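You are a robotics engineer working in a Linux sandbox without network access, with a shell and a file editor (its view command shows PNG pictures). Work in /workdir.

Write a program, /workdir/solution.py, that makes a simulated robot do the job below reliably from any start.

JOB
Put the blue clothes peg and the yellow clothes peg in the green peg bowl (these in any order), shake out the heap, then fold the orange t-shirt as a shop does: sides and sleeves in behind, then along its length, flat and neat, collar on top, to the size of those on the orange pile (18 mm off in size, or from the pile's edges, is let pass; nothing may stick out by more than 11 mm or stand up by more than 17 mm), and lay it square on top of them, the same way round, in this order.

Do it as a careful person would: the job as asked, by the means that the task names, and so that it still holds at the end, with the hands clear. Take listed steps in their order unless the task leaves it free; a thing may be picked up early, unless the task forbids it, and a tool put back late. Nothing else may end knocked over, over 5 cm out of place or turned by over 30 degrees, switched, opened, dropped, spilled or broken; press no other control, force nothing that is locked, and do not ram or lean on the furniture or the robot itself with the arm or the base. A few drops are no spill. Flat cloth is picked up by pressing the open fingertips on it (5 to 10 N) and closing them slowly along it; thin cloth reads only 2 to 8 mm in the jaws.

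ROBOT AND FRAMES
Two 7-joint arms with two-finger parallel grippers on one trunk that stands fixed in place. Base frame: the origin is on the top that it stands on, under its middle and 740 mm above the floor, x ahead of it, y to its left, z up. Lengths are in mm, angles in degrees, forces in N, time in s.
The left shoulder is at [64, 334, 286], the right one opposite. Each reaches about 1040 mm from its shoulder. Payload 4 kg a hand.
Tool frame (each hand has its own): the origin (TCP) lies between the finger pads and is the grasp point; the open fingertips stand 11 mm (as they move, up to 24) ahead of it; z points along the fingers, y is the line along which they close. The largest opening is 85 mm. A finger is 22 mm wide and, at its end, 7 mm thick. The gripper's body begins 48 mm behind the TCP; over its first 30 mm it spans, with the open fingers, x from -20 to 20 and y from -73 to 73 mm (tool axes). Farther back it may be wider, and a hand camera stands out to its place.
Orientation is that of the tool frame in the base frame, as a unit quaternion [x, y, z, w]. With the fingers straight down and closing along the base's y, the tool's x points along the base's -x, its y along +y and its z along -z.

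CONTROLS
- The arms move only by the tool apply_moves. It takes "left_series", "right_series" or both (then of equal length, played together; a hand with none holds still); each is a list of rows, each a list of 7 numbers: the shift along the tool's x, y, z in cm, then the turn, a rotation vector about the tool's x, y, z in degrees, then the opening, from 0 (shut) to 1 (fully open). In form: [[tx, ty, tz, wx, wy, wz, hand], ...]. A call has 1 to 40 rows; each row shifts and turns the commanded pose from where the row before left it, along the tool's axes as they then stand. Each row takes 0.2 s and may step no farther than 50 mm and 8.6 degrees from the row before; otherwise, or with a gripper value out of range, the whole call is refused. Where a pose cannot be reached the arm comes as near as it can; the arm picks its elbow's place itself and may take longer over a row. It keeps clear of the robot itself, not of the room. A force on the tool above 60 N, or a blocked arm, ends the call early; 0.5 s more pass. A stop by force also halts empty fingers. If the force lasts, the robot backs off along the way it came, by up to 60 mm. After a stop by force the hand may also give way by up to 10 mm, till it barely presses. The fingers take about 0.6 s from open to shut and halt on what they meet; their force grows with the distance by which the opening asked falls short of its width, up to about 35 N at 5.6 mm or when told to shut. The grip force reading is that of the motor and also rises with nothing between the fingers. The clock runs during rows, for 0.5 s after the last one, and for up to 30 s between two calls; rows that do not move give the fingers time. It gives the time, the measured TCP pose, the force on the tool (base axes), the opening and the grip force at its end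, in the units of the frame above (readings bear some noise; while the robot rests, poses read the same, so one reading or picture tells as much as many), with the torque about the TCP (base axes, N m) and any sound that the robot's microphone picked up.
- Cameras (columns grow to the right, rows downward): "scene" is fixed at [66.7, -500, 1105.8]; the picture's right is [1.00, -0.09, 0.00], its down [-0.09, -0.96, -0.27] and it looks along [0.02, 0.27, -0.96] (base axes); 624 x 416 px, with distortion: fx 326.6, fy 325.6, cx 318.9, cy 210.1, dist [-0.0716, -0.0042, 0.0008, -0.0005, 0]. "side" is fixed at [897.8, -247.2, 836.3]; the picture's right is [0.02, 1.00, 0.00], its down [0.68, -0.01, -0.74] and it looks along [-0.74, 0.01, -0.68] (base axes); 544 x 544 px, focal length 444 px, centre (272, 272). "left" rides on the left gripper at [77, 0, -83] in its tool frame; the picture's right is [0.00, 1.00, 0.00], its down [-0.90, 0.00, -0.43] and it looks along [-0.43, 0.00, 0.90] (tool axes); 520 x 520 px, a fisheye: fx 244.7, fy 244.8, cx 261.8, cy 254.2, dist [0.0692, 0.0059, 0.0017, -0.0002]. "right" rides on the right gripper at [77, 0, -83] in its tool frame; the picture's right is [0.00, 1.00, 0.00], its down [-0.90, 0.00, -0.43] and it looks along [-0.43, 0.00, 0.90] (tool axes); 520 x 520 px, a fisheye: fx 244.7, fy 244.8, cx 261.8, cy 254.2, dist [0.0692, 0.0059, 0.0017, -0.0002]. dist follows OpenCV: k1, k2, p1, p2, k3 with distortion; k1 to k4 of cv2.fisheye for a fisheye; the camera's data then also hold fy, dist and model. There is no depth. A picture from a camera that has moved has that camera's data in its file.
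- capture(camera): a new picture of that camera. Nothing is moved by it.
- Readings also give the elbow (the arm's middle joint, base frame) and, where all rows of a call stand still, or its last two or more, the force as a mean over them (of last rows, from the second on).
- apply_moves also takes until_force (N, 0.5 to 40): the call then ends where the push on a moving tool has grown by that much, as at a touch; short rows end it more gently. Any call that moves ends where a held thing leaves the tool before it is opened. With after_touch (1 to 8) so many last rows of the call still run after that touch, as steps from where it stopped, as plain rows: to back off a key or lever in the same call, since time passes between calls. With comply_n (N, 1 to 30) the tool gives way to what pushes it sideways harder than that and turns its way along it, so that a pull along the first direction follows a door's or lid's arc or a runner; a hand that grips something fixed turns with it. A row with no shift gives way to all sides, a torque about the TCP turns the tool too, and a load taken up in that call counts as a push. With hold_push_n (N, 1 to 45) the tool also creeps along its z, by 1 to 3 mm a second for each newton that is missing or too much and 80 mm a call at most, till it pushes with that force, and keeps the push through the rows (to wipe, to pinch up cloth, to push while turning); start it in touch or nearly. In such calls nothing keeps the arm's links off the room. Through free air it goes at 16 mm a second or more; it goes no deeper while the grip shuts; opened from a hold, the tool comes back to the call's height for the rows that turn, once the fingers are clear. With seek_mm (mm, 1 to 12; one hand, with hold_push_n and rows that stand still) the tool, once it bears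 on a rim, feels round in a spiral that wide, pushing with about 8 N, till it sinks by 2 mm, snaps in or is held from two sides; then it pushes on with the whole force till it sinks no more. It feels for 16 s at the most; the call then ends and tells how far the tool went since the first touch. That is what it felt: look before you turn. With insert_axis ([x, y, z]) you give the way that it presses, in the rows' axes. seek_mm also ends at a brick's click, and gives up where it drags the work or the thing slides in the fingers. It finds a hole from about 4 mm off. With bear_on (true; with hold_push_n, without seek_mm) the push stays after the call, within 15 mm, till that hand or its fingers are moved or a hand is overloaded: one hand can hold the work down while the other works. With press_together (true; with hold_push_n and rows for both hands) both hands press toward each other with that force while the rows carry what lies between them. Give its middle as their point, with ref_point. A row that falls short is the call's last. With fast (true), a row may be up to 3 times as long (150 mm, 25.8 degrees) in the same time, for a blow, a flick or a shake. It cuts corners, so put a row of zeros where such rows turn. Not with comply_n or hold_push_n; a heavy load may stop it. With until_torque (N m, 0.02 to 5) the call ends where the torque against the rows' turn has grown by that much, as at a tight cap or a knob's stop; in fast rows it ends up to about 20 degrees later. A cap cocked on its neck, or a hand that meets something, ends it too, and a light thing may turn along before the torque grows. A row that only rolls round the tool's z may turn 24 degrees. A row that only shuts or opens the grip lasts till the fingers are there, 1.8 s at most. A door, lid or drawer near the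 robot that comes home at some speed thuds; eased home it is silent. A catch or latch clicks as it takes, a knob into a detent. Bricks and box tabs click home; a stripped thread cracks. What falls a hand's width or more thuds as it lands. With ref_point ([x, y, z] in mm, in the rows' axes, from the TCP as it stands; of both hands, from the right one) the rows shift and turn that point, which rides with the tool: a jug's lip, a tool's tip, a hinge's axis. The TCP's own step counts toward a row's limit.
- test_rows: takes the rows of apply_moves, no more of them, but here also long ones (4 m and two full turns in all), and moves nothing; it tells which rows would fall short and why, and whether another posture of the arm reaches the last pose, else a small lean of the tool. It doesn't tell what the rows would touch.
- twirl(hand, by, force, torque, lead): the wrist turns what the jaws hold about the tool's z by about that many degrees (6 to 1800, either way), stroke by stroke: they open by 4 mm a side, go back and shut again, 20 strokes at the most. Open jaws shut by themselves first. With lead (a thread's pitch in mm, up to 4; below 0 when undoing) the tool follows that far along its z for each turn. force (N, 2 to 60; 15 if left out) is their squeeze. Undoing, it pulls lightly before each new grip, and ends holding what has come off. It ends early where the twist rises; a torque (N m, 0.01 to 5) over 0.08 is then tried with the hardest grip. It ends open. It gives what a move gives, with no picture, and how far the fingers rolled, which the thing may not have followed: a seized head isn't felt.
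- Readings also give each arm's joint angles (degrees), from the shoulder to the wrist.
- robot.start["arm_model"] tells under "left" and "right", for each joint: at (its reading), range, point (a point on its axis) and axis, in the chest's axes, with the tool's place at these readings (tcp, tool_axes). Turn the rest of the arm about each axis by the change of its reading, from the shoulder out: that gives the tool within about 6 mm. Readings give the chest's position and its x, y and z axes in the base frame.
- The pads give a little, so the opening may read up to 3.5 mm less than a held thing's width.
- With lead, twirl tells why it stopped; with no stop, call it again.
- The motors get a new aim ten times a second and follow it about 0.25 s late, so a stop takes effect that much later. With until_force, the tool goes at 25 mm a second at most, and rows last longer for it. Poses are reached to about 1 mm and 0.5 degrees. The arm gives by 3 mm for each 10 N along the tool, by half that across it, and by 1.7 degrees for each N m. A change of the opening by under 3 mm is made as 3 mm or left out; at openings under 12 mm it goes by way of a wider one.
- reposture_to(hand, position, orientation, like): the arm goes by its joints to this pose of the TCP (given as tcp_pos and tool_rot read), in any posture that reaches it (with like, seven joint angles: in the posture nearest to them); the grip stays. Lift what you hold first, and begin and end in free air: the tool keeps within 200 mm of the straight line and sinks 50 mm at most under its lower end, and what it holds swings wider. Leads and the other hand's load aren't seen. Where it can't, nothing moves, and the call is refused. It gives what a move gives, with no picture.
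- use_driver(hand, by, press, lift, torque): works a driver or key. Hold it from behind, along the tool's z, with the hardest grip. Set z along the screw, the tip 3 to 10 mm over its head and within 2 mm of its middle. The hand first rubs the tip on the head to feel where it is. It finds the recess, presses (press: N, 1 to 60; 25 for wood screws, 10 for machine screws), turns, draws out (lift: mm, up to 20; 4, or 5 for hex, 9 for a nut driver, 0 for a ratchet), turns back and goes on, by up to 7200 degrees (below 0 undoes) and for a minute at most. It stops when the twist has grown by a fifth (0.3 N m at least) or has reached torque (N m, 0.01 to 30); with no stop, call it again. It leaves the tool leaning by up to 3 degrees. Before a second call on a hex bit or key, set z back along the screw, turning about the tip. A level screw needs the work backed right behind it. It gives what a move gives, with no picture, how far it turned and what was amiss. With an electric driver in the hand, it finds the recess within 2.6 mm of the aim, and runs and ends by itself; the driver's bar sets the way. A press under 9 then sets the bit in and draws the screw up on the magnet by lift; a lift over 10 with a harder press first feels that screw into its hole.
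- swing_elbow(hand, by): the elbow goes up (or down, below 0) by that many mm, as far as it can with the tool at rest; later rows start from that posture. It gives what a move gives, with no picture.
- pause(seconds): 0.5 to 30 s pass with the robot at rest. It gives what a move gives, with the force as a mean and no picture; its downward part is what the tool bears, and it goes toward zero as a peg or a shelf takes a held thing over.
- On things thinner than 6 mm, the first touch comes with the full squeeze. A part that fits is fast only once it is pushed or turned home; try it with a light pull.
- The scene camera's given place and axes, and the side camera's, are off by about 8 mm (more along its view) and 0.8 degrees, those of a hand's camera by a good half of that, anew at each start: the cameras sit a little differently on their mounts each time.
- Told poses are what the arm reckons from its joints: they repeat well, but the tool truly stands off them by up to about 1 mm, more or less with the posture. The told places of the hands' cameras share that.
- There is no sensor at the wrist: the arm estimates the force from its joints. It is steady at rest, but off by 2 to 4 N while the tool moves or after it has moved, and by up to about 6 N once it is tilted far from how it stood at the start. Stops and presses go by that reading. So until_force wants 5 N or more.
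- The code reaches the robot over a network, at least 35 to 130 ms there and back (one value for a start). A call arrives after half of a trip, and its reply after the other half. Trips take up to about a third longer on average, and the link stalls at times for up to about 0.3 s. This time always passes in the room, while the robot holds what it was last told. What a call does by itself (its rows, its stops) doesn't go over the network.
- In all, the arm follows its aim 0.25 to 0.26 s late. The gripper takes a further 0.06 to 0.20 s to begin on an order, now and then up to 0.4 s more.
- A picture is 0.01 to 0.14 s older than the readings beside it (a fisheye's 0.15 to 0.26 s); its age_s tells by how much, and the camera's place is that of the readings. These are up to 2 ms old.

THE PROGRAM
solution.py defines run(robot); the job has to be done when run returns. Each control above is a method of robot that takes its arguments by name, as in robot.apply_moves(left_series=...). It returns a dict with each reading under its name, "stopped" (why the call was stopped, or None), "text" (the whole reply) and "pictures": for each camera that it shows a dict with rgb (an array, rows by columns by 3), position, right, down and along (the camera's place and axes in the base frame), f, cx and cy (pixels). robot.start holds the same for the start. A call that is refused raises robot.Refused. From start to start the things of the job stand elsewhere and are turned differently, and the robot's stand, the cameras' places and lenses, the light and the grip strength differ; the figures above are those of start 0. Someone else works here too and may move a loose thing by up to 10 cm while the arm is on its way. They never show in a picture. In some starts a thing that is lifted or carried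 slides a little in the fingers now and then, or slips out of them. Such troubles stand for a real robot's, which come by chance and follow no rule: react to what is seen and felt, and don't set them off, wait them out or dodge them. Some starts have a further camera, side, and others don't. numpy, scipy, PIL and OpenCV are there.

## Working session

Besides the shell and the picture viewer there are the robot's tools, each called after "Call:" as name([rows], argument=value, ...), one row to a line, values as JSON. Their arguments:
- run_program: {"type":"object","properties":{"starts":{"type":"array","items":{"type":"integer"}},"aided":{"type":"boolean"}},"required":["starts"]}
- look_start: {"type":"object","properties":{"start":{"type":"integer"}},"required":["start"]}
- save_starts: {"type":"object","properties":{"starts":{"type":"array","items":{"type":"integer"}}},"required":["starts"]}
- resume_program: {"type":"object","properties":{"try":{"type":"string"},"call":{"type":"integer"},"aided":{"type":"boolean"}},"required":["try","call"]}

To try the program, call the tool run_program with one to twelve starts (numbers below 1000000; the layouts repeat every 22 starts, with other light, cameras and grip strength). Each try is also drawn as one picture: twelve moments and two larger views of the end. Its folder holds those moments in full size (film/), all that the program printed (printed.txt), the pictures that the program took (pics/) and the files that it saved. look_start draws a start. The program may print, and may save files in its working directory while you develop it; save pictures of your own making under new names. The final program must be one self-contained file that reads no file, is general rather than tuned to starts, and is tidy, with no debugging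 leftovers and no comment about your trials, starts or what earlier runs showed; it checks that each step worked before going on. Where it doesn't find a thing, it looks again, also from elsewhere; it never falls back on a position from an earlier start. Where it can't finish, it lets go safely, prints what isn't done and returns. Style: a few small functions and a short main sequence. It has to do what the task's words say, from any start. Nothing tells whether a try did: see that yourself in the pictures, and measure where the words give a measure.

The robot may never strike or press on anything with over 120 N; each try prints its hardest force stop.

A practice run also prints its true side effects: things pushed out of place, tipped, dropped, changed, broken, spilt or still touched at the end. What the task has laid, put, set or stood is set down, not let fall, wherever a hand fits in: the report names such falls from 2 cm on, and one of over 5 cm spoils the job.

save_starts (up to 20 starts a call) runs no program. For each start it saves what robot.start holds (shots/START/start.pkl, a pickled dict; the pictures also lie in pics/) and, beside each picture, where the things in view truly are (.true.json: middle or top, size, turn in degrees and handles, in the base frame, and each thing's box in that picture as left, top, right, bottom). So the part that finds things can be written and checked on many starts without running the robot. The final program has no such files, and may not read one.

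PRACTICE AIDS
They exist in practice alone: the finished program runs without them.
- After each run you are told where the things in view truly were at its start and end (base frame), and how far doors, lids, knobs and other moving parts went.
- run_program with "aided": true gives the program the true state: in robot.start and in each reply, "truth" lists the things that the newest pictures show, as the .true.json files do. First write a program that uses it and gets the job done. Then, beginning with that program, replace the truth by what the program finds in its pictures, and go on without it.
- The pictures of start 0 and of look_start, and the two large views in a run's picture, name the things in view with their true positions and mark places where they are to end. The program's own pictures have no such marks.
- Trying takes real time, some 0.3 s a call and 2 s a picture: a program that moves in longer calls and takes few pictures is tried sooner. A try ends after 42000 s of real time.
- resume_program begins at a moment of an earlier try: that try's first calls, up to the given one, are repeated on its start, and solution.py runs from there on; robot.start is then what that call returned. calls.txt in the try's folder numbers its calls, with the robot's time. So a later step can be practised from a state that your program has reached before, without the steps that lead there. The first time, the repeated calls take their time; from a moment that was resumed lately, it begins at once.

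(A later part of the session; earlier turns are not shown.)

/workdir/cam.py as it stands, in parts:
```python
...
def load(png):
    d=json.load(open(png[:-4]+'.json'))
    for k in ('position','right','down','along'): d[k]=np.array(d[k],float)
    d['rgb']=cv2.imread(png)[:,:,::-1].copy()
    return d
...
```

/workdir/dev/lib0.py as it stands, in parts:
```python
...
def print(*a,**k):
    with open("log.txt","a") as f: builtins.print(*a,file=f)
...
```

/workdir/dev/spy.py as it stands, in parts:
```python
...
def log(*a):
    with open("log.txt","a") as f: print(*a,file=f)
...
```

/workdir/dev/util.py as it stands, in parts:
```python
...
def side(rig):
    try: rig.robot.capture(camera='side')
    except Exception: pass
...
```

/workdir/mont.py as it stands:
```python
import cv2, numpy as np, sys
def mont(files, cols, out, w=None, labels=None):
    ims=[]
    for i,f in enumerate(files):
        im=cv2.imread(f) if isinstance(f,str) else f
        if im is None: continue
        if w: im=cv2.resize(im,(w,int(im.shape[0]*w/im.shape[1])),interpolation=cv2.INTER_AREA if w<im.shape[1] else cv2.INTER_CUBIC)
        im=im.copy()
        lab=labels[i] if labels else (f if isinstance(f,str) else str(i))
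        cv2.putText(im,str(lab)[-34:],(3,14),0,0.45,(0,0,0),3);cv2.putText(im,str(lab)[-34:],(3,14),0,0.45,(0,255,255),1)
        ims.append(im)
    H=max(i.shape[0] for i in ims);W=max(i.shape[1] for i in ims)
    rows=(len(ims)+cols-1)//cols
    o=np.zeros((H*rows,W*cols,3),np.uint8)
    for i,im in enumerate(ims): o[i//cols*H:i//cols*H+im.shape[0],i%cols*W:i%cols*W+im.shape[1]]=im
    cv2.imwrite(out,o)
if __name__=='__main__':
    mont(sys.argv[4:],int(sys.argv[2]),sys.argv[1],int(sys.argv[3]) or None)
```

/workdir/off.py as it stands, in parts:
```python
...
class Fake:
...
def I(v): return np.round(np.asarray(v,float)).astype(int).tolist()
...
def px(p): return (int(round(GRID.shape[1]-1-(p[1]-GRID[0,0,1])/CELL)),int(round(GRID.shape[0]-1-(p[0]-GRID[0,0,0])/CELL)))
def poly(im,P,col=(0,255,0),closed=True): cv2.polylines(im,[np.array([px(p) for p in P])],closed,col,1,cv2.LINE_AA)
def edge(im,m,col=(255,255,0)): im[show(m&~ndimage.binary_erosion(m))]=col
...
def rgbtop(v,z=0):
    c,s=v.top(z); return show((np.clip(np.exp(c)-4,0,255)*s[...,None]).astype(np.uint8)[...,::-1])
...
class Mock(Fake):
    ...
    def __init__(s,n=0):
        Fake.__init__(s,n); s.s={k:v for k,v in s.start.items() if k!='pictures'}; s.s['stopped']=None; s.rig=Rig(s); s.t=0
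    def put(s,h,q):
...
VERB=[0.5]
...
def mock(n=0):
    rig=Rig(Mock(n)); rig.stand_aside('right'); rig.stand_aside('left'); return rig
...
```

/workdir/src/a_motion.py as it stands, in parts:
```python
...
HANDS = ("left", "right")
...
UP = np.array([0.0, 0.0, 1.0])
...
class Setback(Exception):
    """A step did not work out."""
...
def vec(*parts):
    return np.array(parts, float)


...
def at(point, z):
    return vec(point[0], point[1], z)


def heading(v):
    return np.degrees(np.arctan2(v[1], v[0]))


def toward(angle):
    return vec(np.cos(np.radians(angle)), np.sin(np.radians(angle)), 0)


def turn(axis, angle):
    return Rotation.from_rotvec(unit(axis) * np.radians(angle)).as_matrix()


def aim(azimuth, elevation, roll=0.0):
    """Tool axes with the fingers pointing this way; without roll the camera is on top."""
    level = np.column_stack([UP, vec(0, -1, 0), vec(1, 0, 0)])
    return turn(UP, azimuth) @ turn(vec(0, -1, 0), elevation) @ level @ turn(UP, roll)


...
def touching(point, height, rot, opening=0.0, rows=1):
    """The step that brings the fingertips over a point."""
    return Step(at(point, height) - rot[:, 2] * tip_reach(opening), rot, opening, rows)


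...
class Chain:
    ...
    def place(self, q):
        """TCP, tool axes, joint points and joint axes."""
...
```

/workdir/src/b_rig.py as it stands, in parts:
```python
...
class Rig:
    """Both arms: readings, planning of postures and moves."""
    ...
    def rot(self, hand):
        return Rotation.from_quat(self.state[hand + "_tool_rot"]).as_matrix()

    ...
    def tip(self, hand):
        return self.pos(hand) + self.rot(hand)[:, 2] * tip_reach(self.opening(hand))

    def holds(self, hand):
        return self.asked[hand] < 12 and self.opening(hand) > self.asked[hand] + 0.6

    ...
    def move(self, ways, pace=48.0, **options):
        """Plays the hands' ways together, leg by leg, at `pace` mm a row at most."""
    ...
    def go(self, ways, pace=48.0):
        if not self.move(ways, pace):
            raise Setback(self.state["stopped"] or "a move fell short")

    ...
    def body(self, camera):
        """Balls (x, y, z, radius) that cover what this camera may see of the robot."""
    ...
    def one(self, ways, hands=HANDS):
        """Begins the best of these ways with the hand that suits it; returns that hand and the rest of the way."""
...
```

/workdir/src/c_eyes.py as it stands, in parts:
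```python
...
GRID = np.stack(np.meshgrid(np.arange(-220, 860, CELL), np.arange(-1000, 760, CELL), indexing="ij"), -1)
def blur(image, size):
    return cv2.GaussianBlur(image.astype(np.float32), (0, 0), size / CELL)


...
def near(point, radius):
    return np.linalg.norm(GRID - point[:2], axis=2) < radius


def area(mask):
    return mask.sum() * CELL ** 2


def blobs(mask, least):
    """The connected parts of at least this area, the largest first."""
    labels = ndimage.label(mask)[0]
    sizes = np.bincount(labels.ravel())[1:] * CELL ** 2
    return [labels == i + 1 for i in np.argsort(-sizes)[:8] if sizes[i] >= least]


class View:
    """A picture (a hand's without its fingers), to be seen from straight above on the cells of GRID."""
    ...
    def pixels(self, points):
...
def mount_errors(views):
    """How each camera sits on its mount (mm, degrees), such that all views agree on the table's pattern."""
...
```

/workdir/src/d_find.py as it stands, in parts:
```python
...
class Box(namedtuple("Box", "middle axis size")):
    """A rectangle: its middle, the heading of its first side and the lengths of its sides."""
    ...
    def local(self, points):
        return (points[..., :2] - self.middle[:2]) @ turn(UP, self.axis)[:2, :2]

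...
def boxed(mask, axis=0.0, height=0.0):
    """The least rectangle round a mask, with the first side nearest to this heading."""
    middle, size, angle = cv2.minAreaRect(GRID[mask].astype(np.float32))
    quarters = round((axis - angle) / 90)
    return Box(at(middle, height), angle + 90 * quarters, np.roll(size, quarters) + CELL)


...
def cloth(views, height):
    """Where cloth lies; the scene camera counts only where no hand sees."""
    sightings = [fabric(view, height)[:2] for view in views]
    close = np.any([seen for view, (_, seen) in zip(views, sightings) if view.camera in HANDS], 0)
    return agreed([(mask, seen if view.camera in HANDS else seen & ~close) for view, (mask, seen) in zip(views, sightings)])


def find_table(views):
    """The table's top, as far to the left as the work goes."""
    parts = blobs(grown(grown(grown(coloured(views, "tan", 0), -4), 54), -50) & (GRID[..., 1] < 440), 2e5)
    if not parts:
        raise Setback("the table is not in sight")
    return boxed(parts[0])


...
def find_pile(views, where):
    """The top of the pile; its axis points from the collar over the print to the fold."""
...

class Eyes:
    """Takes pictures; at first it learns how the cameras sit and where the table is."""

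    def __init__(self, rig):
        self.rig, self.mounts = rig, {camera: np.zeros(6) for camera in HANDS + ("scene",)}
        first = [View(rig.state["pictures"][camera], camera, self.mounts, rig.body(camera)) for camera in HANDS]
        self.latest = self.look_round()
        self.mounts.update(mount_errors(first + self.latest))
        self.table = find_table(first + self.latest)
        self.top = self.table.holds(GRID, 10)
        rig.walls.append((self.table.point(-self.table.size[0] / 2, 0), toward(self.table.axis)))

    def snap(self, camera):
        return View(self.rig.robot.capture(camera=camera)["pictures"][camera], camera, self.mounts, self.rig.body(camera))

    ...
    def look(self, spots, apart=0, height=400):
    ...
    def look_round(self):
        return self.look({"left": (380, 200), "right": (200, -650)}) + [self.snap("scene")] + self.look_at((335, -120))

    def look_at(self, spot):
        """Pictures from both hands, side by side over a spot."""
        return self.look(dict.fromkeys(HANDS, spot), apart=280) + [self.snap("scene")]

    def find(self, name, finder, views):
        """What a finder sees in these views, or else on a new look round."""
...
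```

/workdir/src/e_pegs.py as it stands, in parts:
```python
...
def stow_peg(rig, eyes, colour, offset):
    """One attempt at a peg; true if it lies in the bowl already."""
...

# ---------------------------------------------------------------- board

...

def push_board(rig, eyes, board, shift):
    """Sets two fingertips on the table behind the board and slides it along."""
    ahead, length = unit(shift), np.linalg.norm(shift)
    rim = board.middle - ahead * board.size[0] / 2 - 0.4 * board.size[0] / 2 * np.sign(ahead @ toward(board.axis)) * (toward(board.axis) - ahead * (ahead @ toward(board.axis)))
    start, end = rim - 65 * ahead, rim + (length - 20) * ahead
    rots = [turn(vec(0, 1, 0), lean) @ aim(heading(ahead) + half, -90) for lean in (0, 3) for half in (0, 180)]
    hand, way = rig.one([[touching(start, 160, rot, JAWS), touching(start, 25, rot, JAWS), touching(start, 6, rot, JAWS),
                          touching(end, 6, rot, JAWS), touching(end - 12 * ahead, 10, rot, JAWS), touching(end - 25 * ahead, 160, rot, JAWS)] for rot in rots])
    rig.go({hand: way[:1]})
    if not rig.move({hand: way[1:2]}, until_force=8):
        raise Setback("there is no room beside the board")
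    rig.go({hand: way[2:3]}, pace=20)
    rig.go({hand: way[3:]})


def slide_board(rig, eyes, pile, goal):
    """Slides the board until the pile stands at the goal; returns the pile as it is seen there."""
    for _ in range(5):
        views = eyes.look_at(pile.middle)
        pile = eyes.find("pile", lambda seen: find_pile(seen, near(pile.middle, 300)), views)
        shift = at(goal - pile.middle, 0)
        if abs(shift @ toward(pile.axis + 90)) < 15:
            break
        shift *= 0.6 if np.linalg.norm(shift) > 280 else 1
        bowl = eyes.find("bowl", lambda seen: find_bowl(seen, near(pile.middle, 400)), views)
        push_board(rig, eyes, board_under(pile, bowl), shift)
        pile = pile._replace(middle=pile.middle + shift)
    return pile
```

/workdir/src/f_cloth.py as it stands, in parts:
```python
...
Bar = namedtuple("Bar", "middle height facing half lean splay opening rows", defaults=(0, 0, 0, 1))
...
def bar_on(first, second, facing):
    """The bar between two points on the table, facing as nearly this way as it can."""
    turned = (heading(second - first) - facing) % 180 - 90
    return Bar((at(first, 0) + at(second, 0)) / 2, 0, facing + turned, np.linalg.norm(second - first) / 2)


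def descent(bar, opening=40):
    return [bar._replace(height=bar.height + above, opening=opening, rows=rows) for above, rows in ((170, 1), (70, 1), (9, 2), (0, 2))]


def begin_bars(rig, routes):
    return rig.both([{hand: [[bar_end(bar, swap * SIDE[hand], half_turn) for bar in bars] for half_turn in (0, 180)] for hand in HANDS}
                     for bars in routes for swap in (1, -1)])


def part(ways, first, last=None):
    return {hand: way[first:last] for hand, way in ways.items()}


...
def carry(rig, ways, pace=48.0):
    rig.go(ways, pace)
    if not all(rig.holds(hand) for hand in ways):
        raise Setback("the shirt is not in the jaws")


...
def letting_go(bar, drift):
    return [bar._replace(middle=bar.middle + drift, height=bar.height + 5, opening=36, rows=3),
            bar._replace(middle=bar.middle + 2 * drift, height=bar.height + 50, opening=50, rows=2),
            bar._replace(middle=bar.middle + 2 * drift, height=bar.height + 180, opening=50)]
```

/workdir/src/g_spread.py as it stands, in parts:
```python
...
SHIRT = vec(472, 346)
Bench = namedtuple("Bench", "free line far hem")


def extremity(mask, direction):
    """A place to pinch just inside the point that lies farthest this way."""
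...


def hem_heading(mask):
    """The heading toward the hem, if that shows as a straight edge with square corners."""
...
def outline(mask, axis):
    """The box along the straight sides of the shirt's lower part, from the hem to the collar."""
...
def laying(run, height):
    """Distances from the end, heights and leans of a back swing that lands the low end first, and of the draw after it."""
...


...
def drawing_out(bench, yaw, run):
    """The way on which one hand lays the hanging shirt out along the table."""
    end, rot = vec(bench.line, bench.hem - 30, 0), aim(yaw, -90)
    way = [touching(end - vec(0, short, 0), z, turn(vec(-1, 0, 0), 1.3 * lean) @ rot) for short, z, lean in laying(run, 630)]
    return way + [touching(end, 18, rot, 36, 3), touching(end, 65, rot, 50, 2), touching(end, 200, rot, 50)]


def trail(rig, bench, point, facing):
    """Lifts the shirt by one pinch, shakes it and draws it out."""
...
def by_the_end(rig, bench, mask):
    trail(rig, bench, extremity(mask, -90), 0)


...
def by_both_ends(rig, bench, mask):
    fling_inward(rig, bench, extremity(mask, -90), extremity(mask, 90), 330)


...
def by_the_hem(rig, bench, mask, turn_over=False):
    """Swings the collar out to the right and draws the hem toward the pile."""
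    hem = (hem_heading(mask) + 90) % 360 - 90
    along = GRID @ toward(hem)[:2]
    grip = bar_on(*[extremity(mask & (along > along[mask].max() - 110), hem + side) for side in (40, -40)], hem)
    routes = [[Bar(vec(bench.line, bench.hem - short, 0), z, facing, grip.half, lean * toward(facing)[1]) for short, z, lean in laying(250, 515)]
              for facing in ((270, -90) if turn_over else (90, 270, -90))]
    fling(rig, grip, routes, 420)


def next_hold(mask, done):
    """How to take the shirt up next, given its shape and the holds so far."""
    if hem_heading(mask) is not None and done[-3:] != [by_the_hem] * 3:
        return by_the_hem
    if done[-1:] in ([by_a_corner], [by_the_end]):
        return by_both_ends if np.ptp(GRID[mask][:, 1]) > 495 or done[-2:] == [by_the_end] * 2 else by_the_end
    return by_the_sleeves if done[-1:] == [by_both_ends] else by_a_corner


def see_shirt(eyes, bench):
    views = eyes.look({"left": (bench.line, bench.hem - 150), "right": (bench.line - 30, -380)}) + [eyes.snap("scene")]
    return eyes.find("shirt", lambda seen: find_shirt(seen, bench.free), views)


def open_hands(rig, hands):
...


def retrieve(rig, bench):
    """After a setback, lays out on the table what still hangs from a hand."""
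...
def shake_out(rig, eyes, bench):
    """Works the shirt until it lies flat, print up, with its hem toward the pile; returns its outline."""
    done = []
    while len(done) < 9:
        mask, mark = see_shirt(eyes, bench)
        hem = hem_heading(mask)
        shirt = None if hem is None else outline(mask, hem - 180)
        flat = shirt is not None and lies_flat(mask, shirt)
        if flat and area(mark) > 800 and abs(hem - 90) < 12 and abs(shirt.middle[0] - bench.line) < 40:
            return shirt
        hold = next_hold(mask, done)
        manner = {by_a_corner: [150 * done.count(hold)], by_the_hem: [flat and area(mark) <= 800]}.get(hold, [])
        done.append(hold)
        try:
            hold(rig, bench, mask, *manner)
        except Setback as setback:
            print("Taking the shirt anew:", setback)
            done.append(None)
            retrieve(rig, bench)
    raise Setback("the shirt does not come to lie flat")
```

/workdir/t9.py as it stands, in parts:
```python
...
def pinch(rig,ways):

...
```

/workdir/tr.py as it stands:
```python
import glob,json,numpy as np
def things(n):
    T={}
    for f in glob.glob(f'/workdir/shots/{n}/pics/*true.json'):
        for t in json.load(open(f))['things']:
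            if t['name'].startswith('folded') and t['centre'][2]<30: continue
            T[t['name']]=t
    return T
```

View /workdir/pics/t.png

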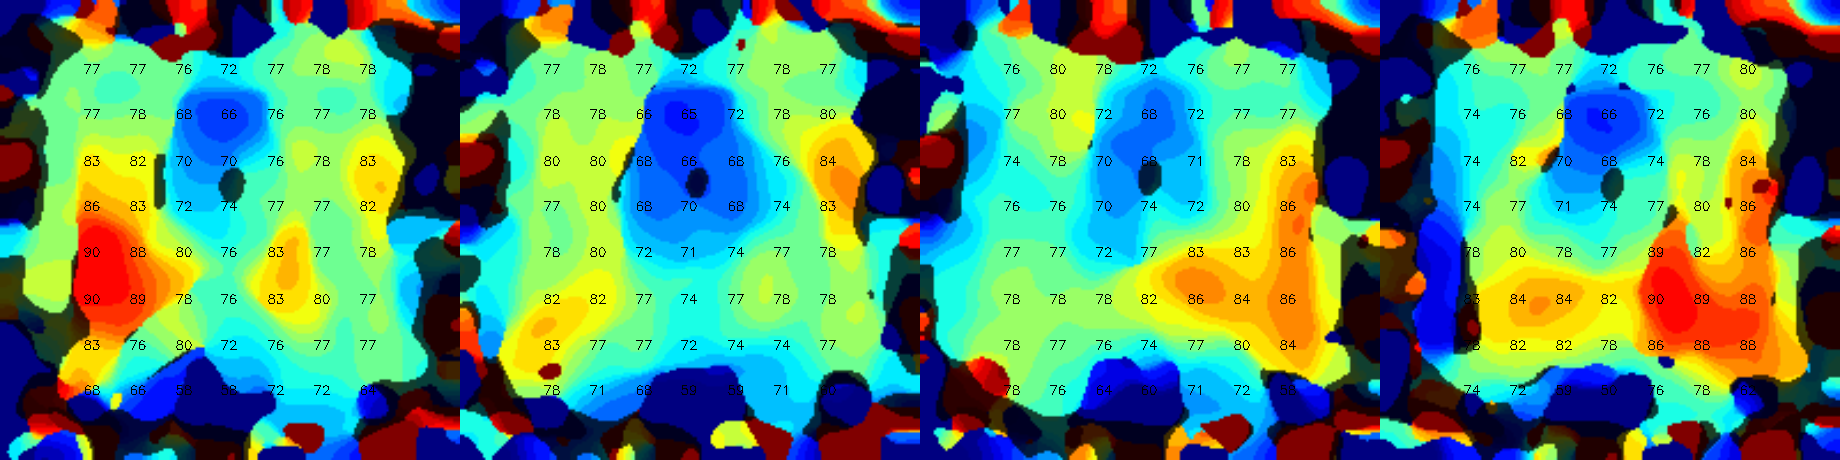

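```bash
cd /workdir && cat > t11.py <<'EOF'
from off import *
import sys
for d in sorted(sum([glob.glob(f'runs/{r}*') for r in sys.argv[1:]],[])):
    F=sorted(glob.glob(d+'/m*.npz'))
    for f0,f in zip(F,F[1:]):
        z=np.load(f)
        if not(str(z['text']).startswith('tuck') and str(np.load(f0)['text']).startswith('tuck')): continue
        m=z['mask']; t=json.loads(str(z['truth'])); s=outline(m,-90); a,c=s.local(GRID[m]).T
        print(d[5:],I(s.size),'far',[int(c[abs(a-k)<6].max()) for k in(-220,-110,0,110,190)],'near',[int(c[abs(a-k)<6].min()) for k in(-220,-110,0,110,190)],'own',I(s.local(np.array(t['own_corners']))),'neck',I(s.local(np.array(t['neck']))),'C',I(s.local(np.array(t['corners']))[:,1]),t['top_z'])
EOF
./py t11.py 043 044 | sed 's/, /,/g'
```

```text
043_start11 [490,212] far [106,107,105,106,107] near [-107,-106,-106,-109,-109] own [[-236,50],[-220,-68],[155,21],[141,-23]] neck [241,13] C [108,-102,-103,100] 27.0
043_start21 [487,212] far [107,106,105,106,108] near [-106,-107,-104,-108,-109] own [[-240,43],[-229,-67],[141,9],[147,-49]] neck [234,9] C [97,-94,-107,108] 25.0
043_start6 [489,214] far [108,108,104,108,109] near [-108,-107,-105,-103,-102] own [[-242,54],[-216,-63],[140,35],[143,-46]] neck [238,16] C [107,-106,-102,110] 26.0
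043_start7 [484,218] far [106,109,107,108,110] near [-108,-109,-107,-106,-101] own [[-238,54],[-231,-57],[137,36],[150,-43]] neck [234,14] C [109,-104,-99,107] 24.0
043_start8 [488,213] far [109,106,105,104,102] near [-106,-105,-104,-109,-109] own [[-242,47],[-236,-58],[131,11],[122,-43]] neck [238,6] C [98,112,-104,-102] 25.0
043_start9 [488,214] far [109,106,105,104,107] near [-105,-108,-104,-109,-106] own [[-241,42],[-220,-76],[145,31],[144,-48]] neck [238,-1] C [109,-102,-105,110] 25.0
044_start4 [488,212] far [111,107,104,103,107] near [-110,-106,-105,-108,-108] own [[-238,51],[-232,-62],[141,29],[144,-46]] neck [237,2] C [111,108,-111,-104] 22.0
```

```bash
cd /workdir && grep -ah "find_pile \[" runs/04[0-3]*/log.txt | awk '{print $5,$7,$8}' | sort | uniq -c | sort -k4 | tr -s ' ' | tr '\n' ';'; ls shots/14/pics shots/15/pics | grep png; cat > t12.py <<'EOF'
from off import *
ims=[]
for n in (14,15):
    r=Rig(Fake(n)); M={c:np.zeros(6) for c in ('left','right','scene')}
    v=View(r.state['pictures']['scene'],'scene',M,r.body('scene')[:1]); im=rgbtop(v)
    for x in range(-200,801,200): poly(im,[(x,-1000),(x,760)],(90,90,90)); cv2.putText(im,str(x),(2,px((x,0))[1]),0,.5,(0,255,255),1)
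    for y in range(-800,701,200): poly(im,[(-220,y),(860,y)],(90,90,90)); cv2.putText(im,str(y),(px((0,y))[0],12),0,.5,(0,255,255),1)
    for p in ((60,330),(60,-330),(30,0)): cv2.circle(im,px(p),24,(0,0,255),2)
    ims.append(im)
cv2.imwrite('pics/t.png',np.hstack(ims))
EOF
./py t12.py
```

```text
 1 51] [227, 204]; 1 51] [228, 204]; 1 47] [231, 205]; 1 48] [231, 205]; 1 51] [228, 205]; 2 49] [230, 205]; 2 50] [228, 205]; 2 50] [229, 205]; 2 51] [229, 205]; 6 48] [229, 205]; 6 48] [230, 205]; 8 49] [229, 205]; 1 47] [229, 206]; 1 47] [230, 206]; 1 48] [229, 206]; 1 50] [230, 206]; 3 48] [231, 206]; 4 47] [231, 206]; 4 49] [229, 206]; 5 49] [230, 206]; 9 48] [230, 206]; 1 46] [232, 207]; 1 47] [229, 207]; 1 47] [231, 207]; 1 47] [232, 207]; 1 48] [229, 207]; 1 48] [230, 207]; 1 49] [230, 207]; 2 46] [231, 207]; 2 49] [229, 207];000_left.png
000_right.png
000_scene.png
000_side.png
000_left.png
000_right.png
000_scene.png
000_side.png
```

View /workdir/pics/t.png

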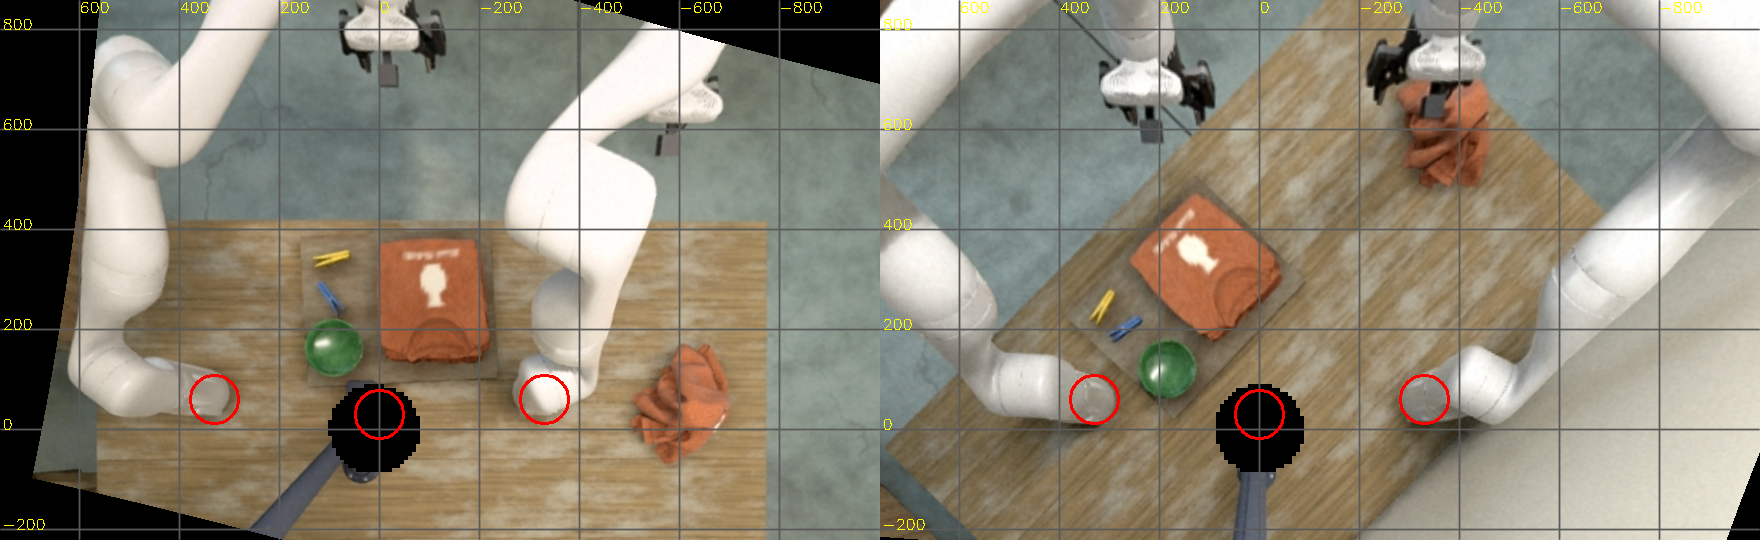

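```bash
cd /workdir && python3 - <<'EOF'
import re
def sub(f,a,b,n=1):
    s=open(f).read(); assert s.count(a)>=1,(f,a); open(f,'w').write(s.replace(a,b) if n==0 else s.replace(a,b,n))
g='src/g_spread.py'
sub(g,'''Bench = namedtuple("Bench", "free line far hem")
''','''

class Bench(namedtuple("Bench", "free hem axis far")):
    """Where the shirt is worked: the free cells, the place and heading for its hem, and how far out it may be flung."""

    def point(self, short):
        return self.hem - short * toward(self.axis)
''')
sub(g,'''    end, rot = vec(bench.line, bench.hem - 30, 0), aim(yaw, -90)
    way = [touching(end - vec(0, short, 0), z, turn(vec(-1, 0, 0), 1.3 * lean) @ rot) for short, z, lean in laying(run, 630)]
''','''    end, rot = bench.point(30), aim(yaw, -90)
    way = [touching(bench.point(30 + short), z, turn(toward(bench.axis + 90), 1.3 * lean) @ rot) for short, z, lean in laying(run, 630)]
''')
sub(g,"trail(rig, bench, extremity(mask, -90), 0)","trail(rig, bench, extremity(mask, bench.axis + 180), bench.axis - 90)")
sub(g,"extremity(mask, -90), extremity(mask, 90), 330)","extremity(mask, bench.axis + 180), extremity(mask, bench.axis), 330)")
sub(g,"hem = (hem_heading(mask) + 90) % 360 - 90","hem = bench.axis + wrapped(hem_heading(mask) - bench.axis)")
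sub(g,'''    routes = [[Bar(vec(bench.line, bench.hem - short, 0), z, facing, grip.half, lean * toward(facing)[1]) for short, z, lean in laying(250, 515)]
              for facing in ((270, -90) if turn_over else (90, 270, -90))]
''','''    routes = [[Bar(bench.point(short), z, bench.axis + spin, grip.half, -lean if spin else lean) for short, z, lean in laying(250, 515)]
              for spin in ((180, -180) if turn_over else (0, 180, -180))]
''')
sub(g,"def next_hold(mask, done):","def next_hold(bench, mask, done):")
sub(g,"next_hold(mask, done)\n","next_hold(bench, mask, done)\n")
sub(g,"np.ptp(GRID[mask][:, 1]) > 495","np.ptp(GRID[mask] @ toward(bench.axis)[:2]) > 495")
sub(g,'''{"left": (bench.line, bench.hem - 150), "right": (bench.line - 30, -380)}''','''{"left": bench.point(150), "right": bench.point(520)}''')
sub(g,"abs(hem - 90) < 12 and abs(shirt.middle[0] - bench.line) < 40","abs(hem - bench.axis) < 12 and abs(shirt.local(bench.point(220))[1]) < 40")
sub(g,"len(done) < 9","len(done) < 24")
sub(g,"Swings the collar out to the right and draws the hem toward the pile.","Swings the collar out behind the hands and draws the hem to its place.")
sub(g,"print up, with its hem toward the pile;","print up, in its place;")
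sub('src/a_motion.py','''def toward(angle):''','''def wrapped(angle):
    return (angle + 180) % 360 - 180


def toward(angle):''')
d='src/d_find.py'
sub(d,"    return boxed(parts[0])\n","    return min((boxed(parts[0], axis) for axis in (-30, 30)), key=lambda box: box.size[0])\n")
sub(d,'''"""The table's top, as far to the left as the work goes."""''','''"""The table's top, as far to the left as the work goes; its axis points from the wall to the front edge."""''')
sub(d,'''        first = [View(rig.state["pictures"][camera], camera, self.mounts, rig.body(camera)) for camera in HANDS]
        self.latest = self.look_round()
        self.mounts.update(mount_errors(first + self.latest))
        self.table = find_table(first + self.latest)
        self.top = self.table.holds(GRID, 10)
        rig.walls.append((self.table.point(-self.table.size[0] / 2, 0), toward(self.table.axis)))
''','''        first = [View(rig.state["pictures"][camera], camera, self.mounts, rig.body(camera)) for camera in self.mounts]
        self.learn_table(first)
        self.latest = self.look_round()
        self.mounts.update(mount_errors(first[:2] + self.latest))
        self.learn_table(first[:2] + self.latest)

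    def learn_table(self, views):
        self.table = find_table(views)
        self.top = self.table.holds(GRID, 10)
        self.rig.walls = [(self.table.point(-self.table.size[0] / 2, 0), toward(self.table.axis))]
''')
sub(d,'''        return self.look({"left": (380, 200), "right": (200, -650)}) + [self.snap("scene")] + self.look_at((335, -120))
''','''        right = self.rig.chain["right"].foot + 350 * toward(self.table.axis - 66)
        return self.look({"left": (380, 200), "right": right}) + [self.snap("scene")] + self.look_at((335, -120))
''')
sub(d,'''class Eyes:''','''def relief(views, box):
    """Points on the surface within a box, at the heights where two views show the same weave."""
    along, across = np.meshgrid(*[np.arange(-side / 2, side / 2, 1.5) for side in box.size])
    places = box.point(along[..., None], across[..., None])

    def weave(view, rise):
        light = np.log(cv2.remap(view.rgb, *view.pixels(places + rise * UP), cv2.INTER_CUBIC).sum(2).clip(1))
        detail = blur(light, 1.6) - blur(light, 6)
        return detail / np.sqrt(blur(detail ** 2, 6) + 1e-9)

    rises = np.arange(-6, 70, 1.5)
    fits = np.array([blur(weave(views[0], rise) * weave(views[1], rise), 14) for rise in rises])
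    heights = ndimage.median_filter(rises[fits.argmax(0)][::4, ::4], 5)
    return (places[::4, ::4] + heights[..., None] * UP)[fits.max(0)[::4, ::4] > 0.25]


class Eyes:''')
e='src/e_pegs.py'
s=open(e).read(); s=re.sub(r"    rim = board.middle - ahead.*\n","    lengthwise = toward(board.axis) * np.sign(ahead @ toward(board.axis))\n    rim = board.middle - (0.6 * ahead + 0.4 * lengthwise) * board.size[0] / 2\n",s); open(e,'w').write(s)
sub(e,'''# ---------------------------------------------------------------- board''','''def put_back(rig, eyes):
    """After a setback, sets a peg that is still held down beside the bowl's place and lifts the hands."""
    for hand in HANDS:
        if rig.holds(hand):
            rig.move({hand: [touching(rig.tip(hand), 2, rig.rot(hand), rig.asked[hand])]}, pace=5, until_force=5)
    open_hands(rig, HANDS)
    eyes.latest = eyes.look_round()


def stow_pegs(rig, eyes):
    """Goes on until both pegs are seen in the bowl."""
    for _ in range(8):
        try:
            if all(stow_peg(rig, eyes, colour, offset) for colour, offset in (("blue", -13), ("yellow", 13))):
                return
        except Setback as setback:
            print("Taking the peg anew:", setback)
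            put_back(rig, eyes)
    raise Setback("a peg does not get into the bowl")


# ---------------------------------------------------------------- board''')
sub(e,"sets a peg that is still held down beside the bowl's place and lifts the hands.","sets down a peg that is still held, lifts the hands and looks round.")
s=open(g).read(); m=re.search(r"def open_hands.*?\n\n\n",s,re.S); open(g,'w').write(s.replace(m.group(0),''))
open('src/b_rig.py','a').write('\n\n'+m.group(0).rstrip()+'\n')
EOF
cat > src/h_fold.py <<'EOF'


# ---------------------------------------------------------------- folding

ROLL = 13.0


def tuck(rig, shirt, offset):
    """Lifts the shirt along a line so far from its middle and lets the side beyond it fall in behind."""
    out = toward(shirt.axis + 90 * np.sign(offset))
    grip = bar_on(shirt.point(28 - shirt.size[0] / 2, offset), shirt.point(shirt.size[0] / 2 - 42, offset), heading(out))
    held = grip._replace(half=grip.half + 4)
    down = held._replace(middle=held.middle + 12 * out, height=7, rows=2)
    route = [held._replace(middle=held.middle - 165 * out, height=175), held._replace(height=25), down]
    ways = pinch(rig, begin_bars(rig, [descent(grip) + route + letting_go(down, 8 * out)]))
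    carry(rig, part(ways, 0, 3), 40)
    rig.go(part(ways, 3))


def see_folded(eyes, bench, axis, width, slack):
    """The outline of the shirt, which should be about this wide and have nothing beyond its left side."""
    mask, mark = see_shirt(eyes, bench)
    shirt = outline(mask, axis)
    beyond = mask & (shirt.local(GRID)[..., 1] > shirt.size[1] / 2 + 9)
    if abs(shirt.size[1] - width) > slack or abs(shirt.size[0] - SHIRT[0] - 10) > 20 or area(beyond) > 150 or area(mark) < 800:
        raise Setback("a side has not folded in neatly")
    return shirt, mask


def fold_sides(rig, eyes, bench, shirt, width):
    """Folds both sides and sleeves in behind; returns the outline of the strip."""
    tuck(rig, shirt, (width - ROLL) / 2)
    shirt, _ = see_folded(eyes, bench, shirt.axis, (width + SHIRT[1]) / 2, 22)
    tuck(rig, shirt, shirt.size[1] / 2 - width + ROLL)
    strip, mask = see_folded(eyes, bench, shirt.axis, width, 9)
    if area(mask & ~strip.holds(GRID, 9)) > 150:
        raise Setback("a sleeve sticks out")
    return strip


def lay_on_pile(rig, strip, pile):
    """Lifts the strip across its middle, so that it hangs folded, and lays it on the pile, loose ends first."""
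    grip = Bar(strip.point(5, 0), 0, strip.axis + 180, 55, 0, 18)
    facing = grip.facing + wrapped(pile.axis - grip.facing)

    def over(along, height, lean, splay):
        return Bar(pile.point(along, 0), pile.middle[2] + height, facing, grip.half, lean, splay)

    route = [grip._replace(height=90), grip._replace(height=260, splay=22),
             Bar(grip.middle + vec(30, -20, 0), 290, (grip.facing + facing) / 2, grip.half, 0, 22),
             Bar(grip.middle + vec(30, 0, 0), 310, facing, grip.half, 20, 22),
             over(-112, 255, 30, 22), over(-112, 222, 30, 22), over(39, 87, 22, 22), over(86, 40, 20, 18), over(104, 20, 20, 18)]
    ways = pinch(rig, begin_bars(rig, [descent(grip, 50) + route + letting_go(route[-1], 8 * toward(facing))]))
    carry(rig, part(ways, 0, 5))
    carry(rig, part(ways, 5, -3), 40)
    rig.go(part(ways, -3))


def pat(rig, point, floor):
    """Presses a bump down with both fingertips."""
    hand, way = rig.one([[touching(point, z, aim(yaw, -90), 24) for z in (200, point[2] + 8, floor, 200)] for yaw in (0, 90, -90)])
    rig.go({hand: way[:1]})
    rig.move({hand: way[1:2]}, pace=5, until_force=8)
    rig.go({hand: way[2:]})


def check_stack(rig, eyes, pile):
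    """Pats the shirt flat where it needs that, and makes sure that it lies square on the pile."""
    for pats in range(3):
        views = eyes.look_at(pile.middle)
        stack = find_pile(views, near(pile.middle, 250))
        if stack is None or stack.middle[2] < pile.middle[2] + 10:
            raise Setback("the shirt does not lie folded on the pile")
        points = relief(views, stack._replace(middle=at(stack.middle, pile.middle[2]), size=stack.size - 30))
        rise = np.ptp(np.percentile(points[:, 2], [50, 99])) if len(points) else 0
        if rise < 10 or pats == 2:
            break
        pat(rig, points[points[:, 2].argmax()], pile.middle[2] + 8)
    edges = np.abs(pile.local(stack.middle)) + np.abs(stack.size - pile.size - 10) / 2
    loose = blobs(cloth(views, stack.middle[2] - 7) & near(pile.middle, 250), 0)[0] & ~stack.holds(GRID, 13)
    if edges.max() > 14 or abs(wrapped(stack.axis - pile.axis)) > 6 or area(loose) > 100 or rise > 16:
        raise Setback("the shirt does not lie neatly on the pile")


def clear_pile(rig, eyes, bench, pile):
    """Takes the shirt off the pile, if it lies there."""
    points = relief(eyes.look_at(pile.middle), pile._replace(size=pile.size - 60))
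    raised = points[points[:, 2] > pile.middle[2] + 16]
    if len(raised) > 60:
        corner = raised[np.argmax(raised @ toward(pile.axis - 120))]
        trail(rig, bench, at(corner, pile.middle[2] + 6), pile.axis)
EOF
cat > src/i_main.py <<'EOF'


# ---------------------------------------------------------------- the job

def make_room(rig, eyes, pile):
    """Finds a place to spread the shirt, beside the board or where that stood; returns it and the pile as it then stands."""
    foot = rig.chain["right"].foot
    far = min(GRID[eyes.top & (np.abs(GRID[..., 1] - foot[1]) < 5)][:, 0].max() - 60, 480)
    hem, axis = pile.point(180, -345), pile.axis
    if abs(Box(hem, axis, None).local(foot)[1]) < SHIRT[1] / 2:
        pile = slide_board(rig, eyes, pile, vec(max(pile.middle[0], 325), max(pile.middle[1], 304), 0))
        hem = vec(min(far - 115, 345), pile.middle[1] - 160, 0)
        axis = heading(hem - vec(max(hem[0], foot[0] + 235), foot[1], 0))
    return Bench(eyes.top & ~pile.holds(GRID, 15), hem, axis, far), pile


def stack_shirt(rig, eyes, bench, pile, attempts=4):
    """Shakes the shirt out, folds it and lays it on the pile; begins anew where the result is not neat."""
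    for left in reversed(range(attempts)):
        shirt = shake_out(rig, eyes, bench)
        try:
            strip = fold_sides(rig, eyes, bench, shirt, pile.size[1] - 5)
            pile = see_pile(eyes, pile)[0]
            lay_on_pile(rig, strip, pile)
            return check_stack(rig, eyes, pile)
        except Setback as setback:
            if not left:
                raise
            print("Folding anew:", setback)
            retrieve(rig, bench)
            clear_pile(rig, eyes, bench, pile)


def run(robot):
    rig = Rig(robot)
    undone = ["the pegs are not in the bowl", "the shirt is not folded neatly on the pile"]
    try:
        eyes = Eyes(rig)
        home = eyes.find("pile", lambda views: find_pile(views, eyes.top), eyes.latest)
        stow_pegs(rig, eyes)
        undone.pop(0)
        bench, pile = make_room(rig, eyes, home)
        try:
            stack_shirt(rig, eyes, bench, pile)
            undone = ["the board is not back in its place"]
        finally:
            retrieve(rig, bench)
            slide_board(rig, eyes, pile, home.middle)
    except (Setback, robot.Refused) as trouble:
        open_hands(rig, HANDS)
        print(f"Not done: {' and '.join(undone)} ({trouble}).")
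EOF
python3 - <<'EOF'
def sub(f,a,b,n=1):
    s=open(f).read(); assert s.count(a)>=1,(f,a); open(f,'w').write(s.replace(a,b,n))
e='/workdir/src/e_pegs.py'
sub(e,'''def slide_board(''','''def see_pile(eyes, pile):
    views = eyes.look_at(pile.middle)
    return eyes.find("pile", lambda seen: find_pile(seen, near(pile.middle, 300)), views), views


def slide_board(''')
sub(e,'''        views = eyes.look_at(pile.middle)
        pile = eyes.find("pile", lambda seen: find_pile(seen, near(pile.middle, 300)), views)
        shift''','''        pile, views = see_pile(eyes, pile)
        shift''')
sub(e,"def push_board(rig, eyes, board","def push_board(rig, board"); sub(e,"push_board(rig, eyes, board_under","push_board(rig, board_under")
EOF
sed -n 60,100p off.py; cat t3.py; ls runs | grep "start1[45]"
```

```text
Rig.begin=begin_v
def mock(n=0):
    rig=Rig(Mock(n)); rig.stand_aside('right'); rig.stand_aside('left'); return rig
def attempt_(name,f,*a):
    rig=a[0]; t=rig.robot.t; c=time.time(); print(name)
    try: f(*a); print('  ok sim %.1f cpu %.1f'%(rig.robot.t-t,time.time()-c))
    except Setback as e: print('  SETBACK',e)
from off import *
from tr import things
rig=mock()
M=lambda r,k: np.load(f'runs/040_start{r}/m{k:02d}.npz')['mask']
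for cx in (345,309):
    bench=Bench(GRID[...,0]<cx+171,cx,cx+121,150)
    for name,f,m in (('corner',by_a_corner,M(1,1)),('corner',by_a_corner,np.roll(M(1,1),(-24,20),(0,1))),('corner',by_a_corner,np.roll(M(1,1),(-66,8),(0,1))),('end',by_the_end,M(1,2)),('D',by_both_ends,M(1,3)),('S',by_the_sleeves,M(1,4)),('H',by_the_hem,M(1,5)),('H2',by_the_hem,M(4,6))):
        attempt_(name,f,rig,bench,m)
    attempt_('flip',by_the_hem,rig,bench,M(4,6),True)
    s=Box(vec(cx,-62,0),-90,vec(470,342))
    attempt_('lay',lay_on_pile,rig,s,Box(vec(315,311,48),3,vec(230,205)))
036_start14
036_start15
037_start14
```

```bash
cd /workdir && cat > t3.py <<'EOF'
from off import *
from tr import things
import sys
VERB[0]=.25
def attempt_(name,f,*a):
    try: f(*a); print(name,'ok',end='; ')
    except Setback as e: print(name,'SETBACK',e)
M=lambda r,k: np.load(f'runs/040_start{r}/m{k:02d}.npz')['mask']
class E: pass
def slide_board(rig,eyes,pile,goal): return pile._replace(middle=at(goal,48)+vec(0,6,0))
for n in map(int,sys.argv[1:]):
    r=Rig(Fake(n)); Z={c:np.zeros(6) for c in ('left','right','scene')}
    rig=mock(n); e=Eyes.__new__(Eyes); e.rig=rig; e.learn_table([View(r.state['pictures'][c],c,Z,r.body(c)) for c in Z]); e.snap=lambda c:None
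    t=[x for f in glob.glob(f'shots/{n}/pics/*true.json') for x in (lambda j:j if isinstance(j,list) else j['things'])(json.load(open(f))) if x['name'].startswith('folded') and x['centre'][2]>30][0]
    bench,pile=make_room(rig,e,Box(at(t['centre'],48),t['yaw']-91,vec(230,206)))
    print('\n==',n,'table',I(e.table.middle),round(e.table.axis),I(e.table.size),'bench',I(bench.hem),round(bench.axis),bench.far,'pile',I(pile.middle),pile.axis)
    def box(short,l,w): return Box(bench.point(short),bench.axis+180,vec(l,w))
    attempt_('round',e.look_round); attempt_('see',e.look,{"left": bench.point(150), "right": bench.point(520)})
    flat=box(220,472,346)
    for name,f,m in (('corner',by_a_corner,M(1,1) if n!=15 else near(vec(590,-370),95)),('end',by_the_end,box(240,450,90).holds(GRID)),('D',by_both_ends,box(280,530,90).holds(GRID)),('S',by_the_sleeves,np.roll(M(1,4),int(bench.far-470)//2,0)),('H',by_the_hem,np.roll(M(1,5),int(bench.far-470)//2,0)),('H2',by_the_hem,flat.holds(GRID)&~near(bench.point(460),120))):
        attempt_(name,f,rig,bench,m)
    attempt_('flip',by_the_hem,rig,bench,m,True)
    attempt_('t1',tuck,rig,flat,94); attempt_('t2',tuck,rig,flat,-88); attempt_('look',e.look_at,pile.middle)
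    attempt_('lay',lay_on_pile,rig,flat,pile)
    for a,c in((-90,90),(-90,-90),(90,0)): attempt_('pat',pat,rig,pile.point(a,c)+40*UP,56)
    attempt_('off',trail,rig,bench,pile.point(-85,-70),pile.axis)
EOF
./py t3.py 0 1 14 15 2>&1 | cut -c1-400
```

```text
== 0 table [216, -175, 0] 0 [874, 1228] bench [506, -481, 48] 3 480 pile [308, -146, 48] 3.0
round ok; see ok;    right room 0.15 at leg 5.00 miss 0 alone 0.15 q[-149, -25, -44, 62, 22, 114, 55] p[12, -504, 648] z[-65, -14, -75]
corner ok;    right room -0.54 at leg 3.00 miss 0 alone -0.54 q[-146, 44, -20, 142, -26, 19, 159] p[44, -516, 19] z[50, 3, -87]
end SETBACK a place is out of reach
   left room -22.31 at leg 3.00 miss 446 alone -0.10 q[72, 73, 129, 2, -150, 71, -102] p[-18, -517, 21] z[-34, -1, -94]
   right room -1.90 at leg 13.12 miss 0 alone 1.43 q[30, 24, -46, 133, 31, 34, -9] p[170, -78, 106] z[0, 0, -100]
D SETBACK a place is out of reach
S ok;    right room 0.09 at leg 12.00 miss 0 alone 0.09 q[-87, 31, -70, 86, 45, 115, 111] p[184, -655, 360] z[-57, -9, -82]
H ok;    right room -0.10 at leg 11.88 miss 1 alone -0.10 q[-91, 32, -77, 86, 47, 117, -71] p[177, -657, 373] z[-56, -11, -82]
H2 SETBACK a place is out of reach
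   left room -18.57 at leg 9.88 miss 371 alone -0.10 q[86, 54, 130, 2, -109, 56, -175] p[115, -641, 527] z[21, -85, -48]
   right room -7.97 at leg 9.00 miss 159 alone -0.10 q[-90, 31, -135, 75, -5, 117, 43] p[114, -346, 537] z[-44, 14, -89]
flip SETBACK a place is out of reach
   left room -35.10 at leg 7.75 miss 702 alone -0.10 q[68, 59, 139, 2, 31, -71, 77] p[96, -623, 67] z[-8, 0, -100]
   right room -1.96 at leg 4.00 miss 0 alone 4.46 q[-37, 30, -40, 96, 21, 62, -6] p[494, -411, 199] z[0, 0, -100]
t1 SETBACK a place is out of reach
   left room -5.24 at leg 1.00 miss 105 alone -0.39 q[82, 81, 80, 2, 93, -99, -98] p[89, -415, 93] z[-7, 0, -100]
   right room -1.63 at leg 2.00 miss 0 alone 1.87 q[33, 61, 71, 110, -67, 64, -110] p[489, -394, 32] z[0, 0, -100]
t2 SETBACK a place is out of reach
look ok; lay ok; pat ok; pat ok; pat ok;    right room -1.45 at leg 8.00 miss 29 alone -0.10 q[-139, -21, -45, 67, 7, 117, 37] p[90, -501, 578] z[-36, -10, -93]
off SETBACK a place is out of reach
Traceback (most recent call last):
  File "/workdir/t3.py", line 15, in <module>
    bench,pile=make_room(rig,e,Box(at(t['centre'],48),t['yaw']-91,vec(230,206)))
               ~~~~~~~~~^^^^^^^^^^^^^^^^^^^^^^^^^^^^^^^^^^^^^^^^^^^^^^^^^^^^^^^^
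  File "<string>", line 11, in make_room
  File "<string>", line 105, in slide_board
  File "<string>", line 99, in see_pile
  File "<string>", line 185, in find
  File "<string>", line 99, in <lambda>
  File "<string>", line 90, in find_pile
  File "<string>", line 56, in cloth
  File "<string>", line 46, in fabric
AttributeError: 'NoneType' object has no attribute 'tints'
```

```bash
cd /workdir && python3 - <<'EOF'
def sub(f,a,b,n=1):
    s=open(f).read(); assert s.count(a)>=1,(f,a); open(f,'w').write(s.replace(a,b,n))
m='/workdir/src/i_main.py'
sub(m,"pile.point(180, -345), pile.axis","at(pile.point(180, -345), 0), pile.axis")
sub(m,"if abs(Box(hem, axis, None).local(foot)[1]) < SHIRT[1] / 2:","""if np.linalg.norm(hem - rig.chain["left"].foot) > 790:""")
sub('t3.py',"for n in map","import off; off.slide_board=slide_board\nfor n in map")
EOF
cat > t13.py <<'EOF'
from off import *
for n in range(22):
    r=Rig(Fake(n)); Z={c:np.zeros(6) for c in ('left','right','scene')}
    t=[x for f in glob.glob(f'shots/{n}/pics/*true.json') for x in (lambda j:j if isinstance(j,list) else j['things'])(json.load(open(f))) if x['name'].startswith('folded') and x['centre'][2]>30][0]
    p=Box(at(t['centre'],0),t['yaw']-91,None)
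    try: b=find_table([View(r.state['pictures'][c],c,Z,r.body(c)) for c in Z]); u=b.middle@toward(b.axis); s=f'ax {b.axis:.0f} wall {u-b.size[0]/2:.0f} edge {u+b.size[0]/2:.0f}'
    except Setback as e: s=str(e)
    print(n,s,'pile',I(p.middle[:2]),p.axis,'reach',I(np.linalg.norm(p.point(180,-345)-r.chain['left'].foot)))
EOF
./py t13.py; ./py t3.py 1 14 15 2>&1 | cut -c1-400
```

```text
0 ax 0 wall -221 edge 653 pile [308, -146] 3.0 reach 926
1 ax 0 wall -221 edge 513 pile [296, -84] 9.0 reach 864
2 ax 0 wall -221 edge 621 pile [344, -175] 5.0 reach 968
3 ax 0 wall -221 edge 657 pile [346, -186] -3.0 reach 978
4 ax 0 wall -221 edge 549 pile [340, -92] 0.0 reach 894
5 ax 0 wall -221 edge 725 pile [297, -242] -2.0 reach 1008
6 ax 0 wall -221 edge 653 pile [363, -151] -2.0 reach 956
7 ax 0 wall -221 edge 651 pile [286, -82] 1.0 reach 859
8 ax 0 wall -221 edge 501 pile [313, -136] 6.0 reach 918
9 ax 0 wall -221 edge 551 pile [351, -90] 8.0 reach 900
10 ax 0 wall -221 edge 655 pile [360, -195] 2.0 reach 994
11 ax 0 wall -221 edge 703 pile [292, -245] 0.0 reach 1008
12 ax 0 wall -221 edge 553 pile [370, -92] 11.0 reach 913
13 ax 0 wall -221 edge 651 pile [364, -116] 7.0 reach 929
14 ax 0 wall -221 edge 683 pile [237, -125] 3.0 reach 875
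15 ax 47 wall -306 edge 499 pile [313, 98] 46.0 reach 713
16 ax 0 wall -221 edge 505 pile [293, -89] 0.0 reach 868
17 ax 0 wall -221 edge 569 pile [378, -83] 5.0 reach 909
18 ax 0 wall -221 edge 651 pile [380, -145] 2.0 reach 961
19 ax 0 wall -221 edge 605 pile [336, -189] 5.0 reach 976
20 ax 0 wall -221 edge 663 pile [323, -226] -1.0 reach 1004
21 ax 0 wall -221 edge 693 pile [338, -100] -1.0 reach 900

== 1 table [146, -161, 0] 0 [734, 1200] bench [345, 150, 0] 90 462.0 pile [325, 310, 48] 9.0
round ok; see ok; corner ok; end ok; D ok; S ok; H ok; H2 ok; flip ok; t1 ok; t2 ok; look ok; lay ok; pat ok; pat ok; pat ok; off ok; 
== 14 table [231, -167, 0] 0 [904, 1212] bench [345, 150, 0] 90 480 pile [325, 310, 48] 3.0
round ok; see ok; corner ok; end ok; D ok; S ok; H ok; H2 ok; flip ok; t1 ok; t2 ok; look ok; lay ok; pat ok; pat ok; pat ok; off ok; 
== 15 table [191, -46, 0] 47 [805, 1264] bench [686, -12, 0] 46 480 pile [313, 98, 48] 46.0
round ok; see ok; corner SETBACK a move fell short
end ok;    right room -1.64 at leg 12.12 miss 0 alone -1.64 q[-65, 26, 2, 137, -3, 16, 160] p[170, -583, 52] z[0, 0, -100]
D SETBACK a place is out of reach
   right room -1.51 at leg 11.00 miss 0 alone -1.51 q[-67, 28, 0, 138, -1, 15, 158] p[170, -575, 42] z[0, 2, -100]
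S SETBACK a place is out of reach
H ok; H2 ok;    left room -1.56 at leg 4.38 miss 0 alone 3.47 q[45, 61, 51, 46, -57, 53, 20] p[791, -88, 216] z[51, -30, -80]
   right room -1.56 at leg 4.38 miss 0 alone 2.95 q[46, 42, 18, 63, -13, 73, -56] p[539, 40, 221] z[5, 5, -100]
flip SETBACK a place is out of reach
   left room -17.56 at leg 8.00 miss 351 alone -0.10 q[32, 71, 137, 2, -109, 84, -110] p[761, -110, 75] z[35, 36, -87]
t1 SETBACK a place is out of reach
t2 ok; look ok; lay ok; pat ok; pat ok; pat ok; off ok; 
```

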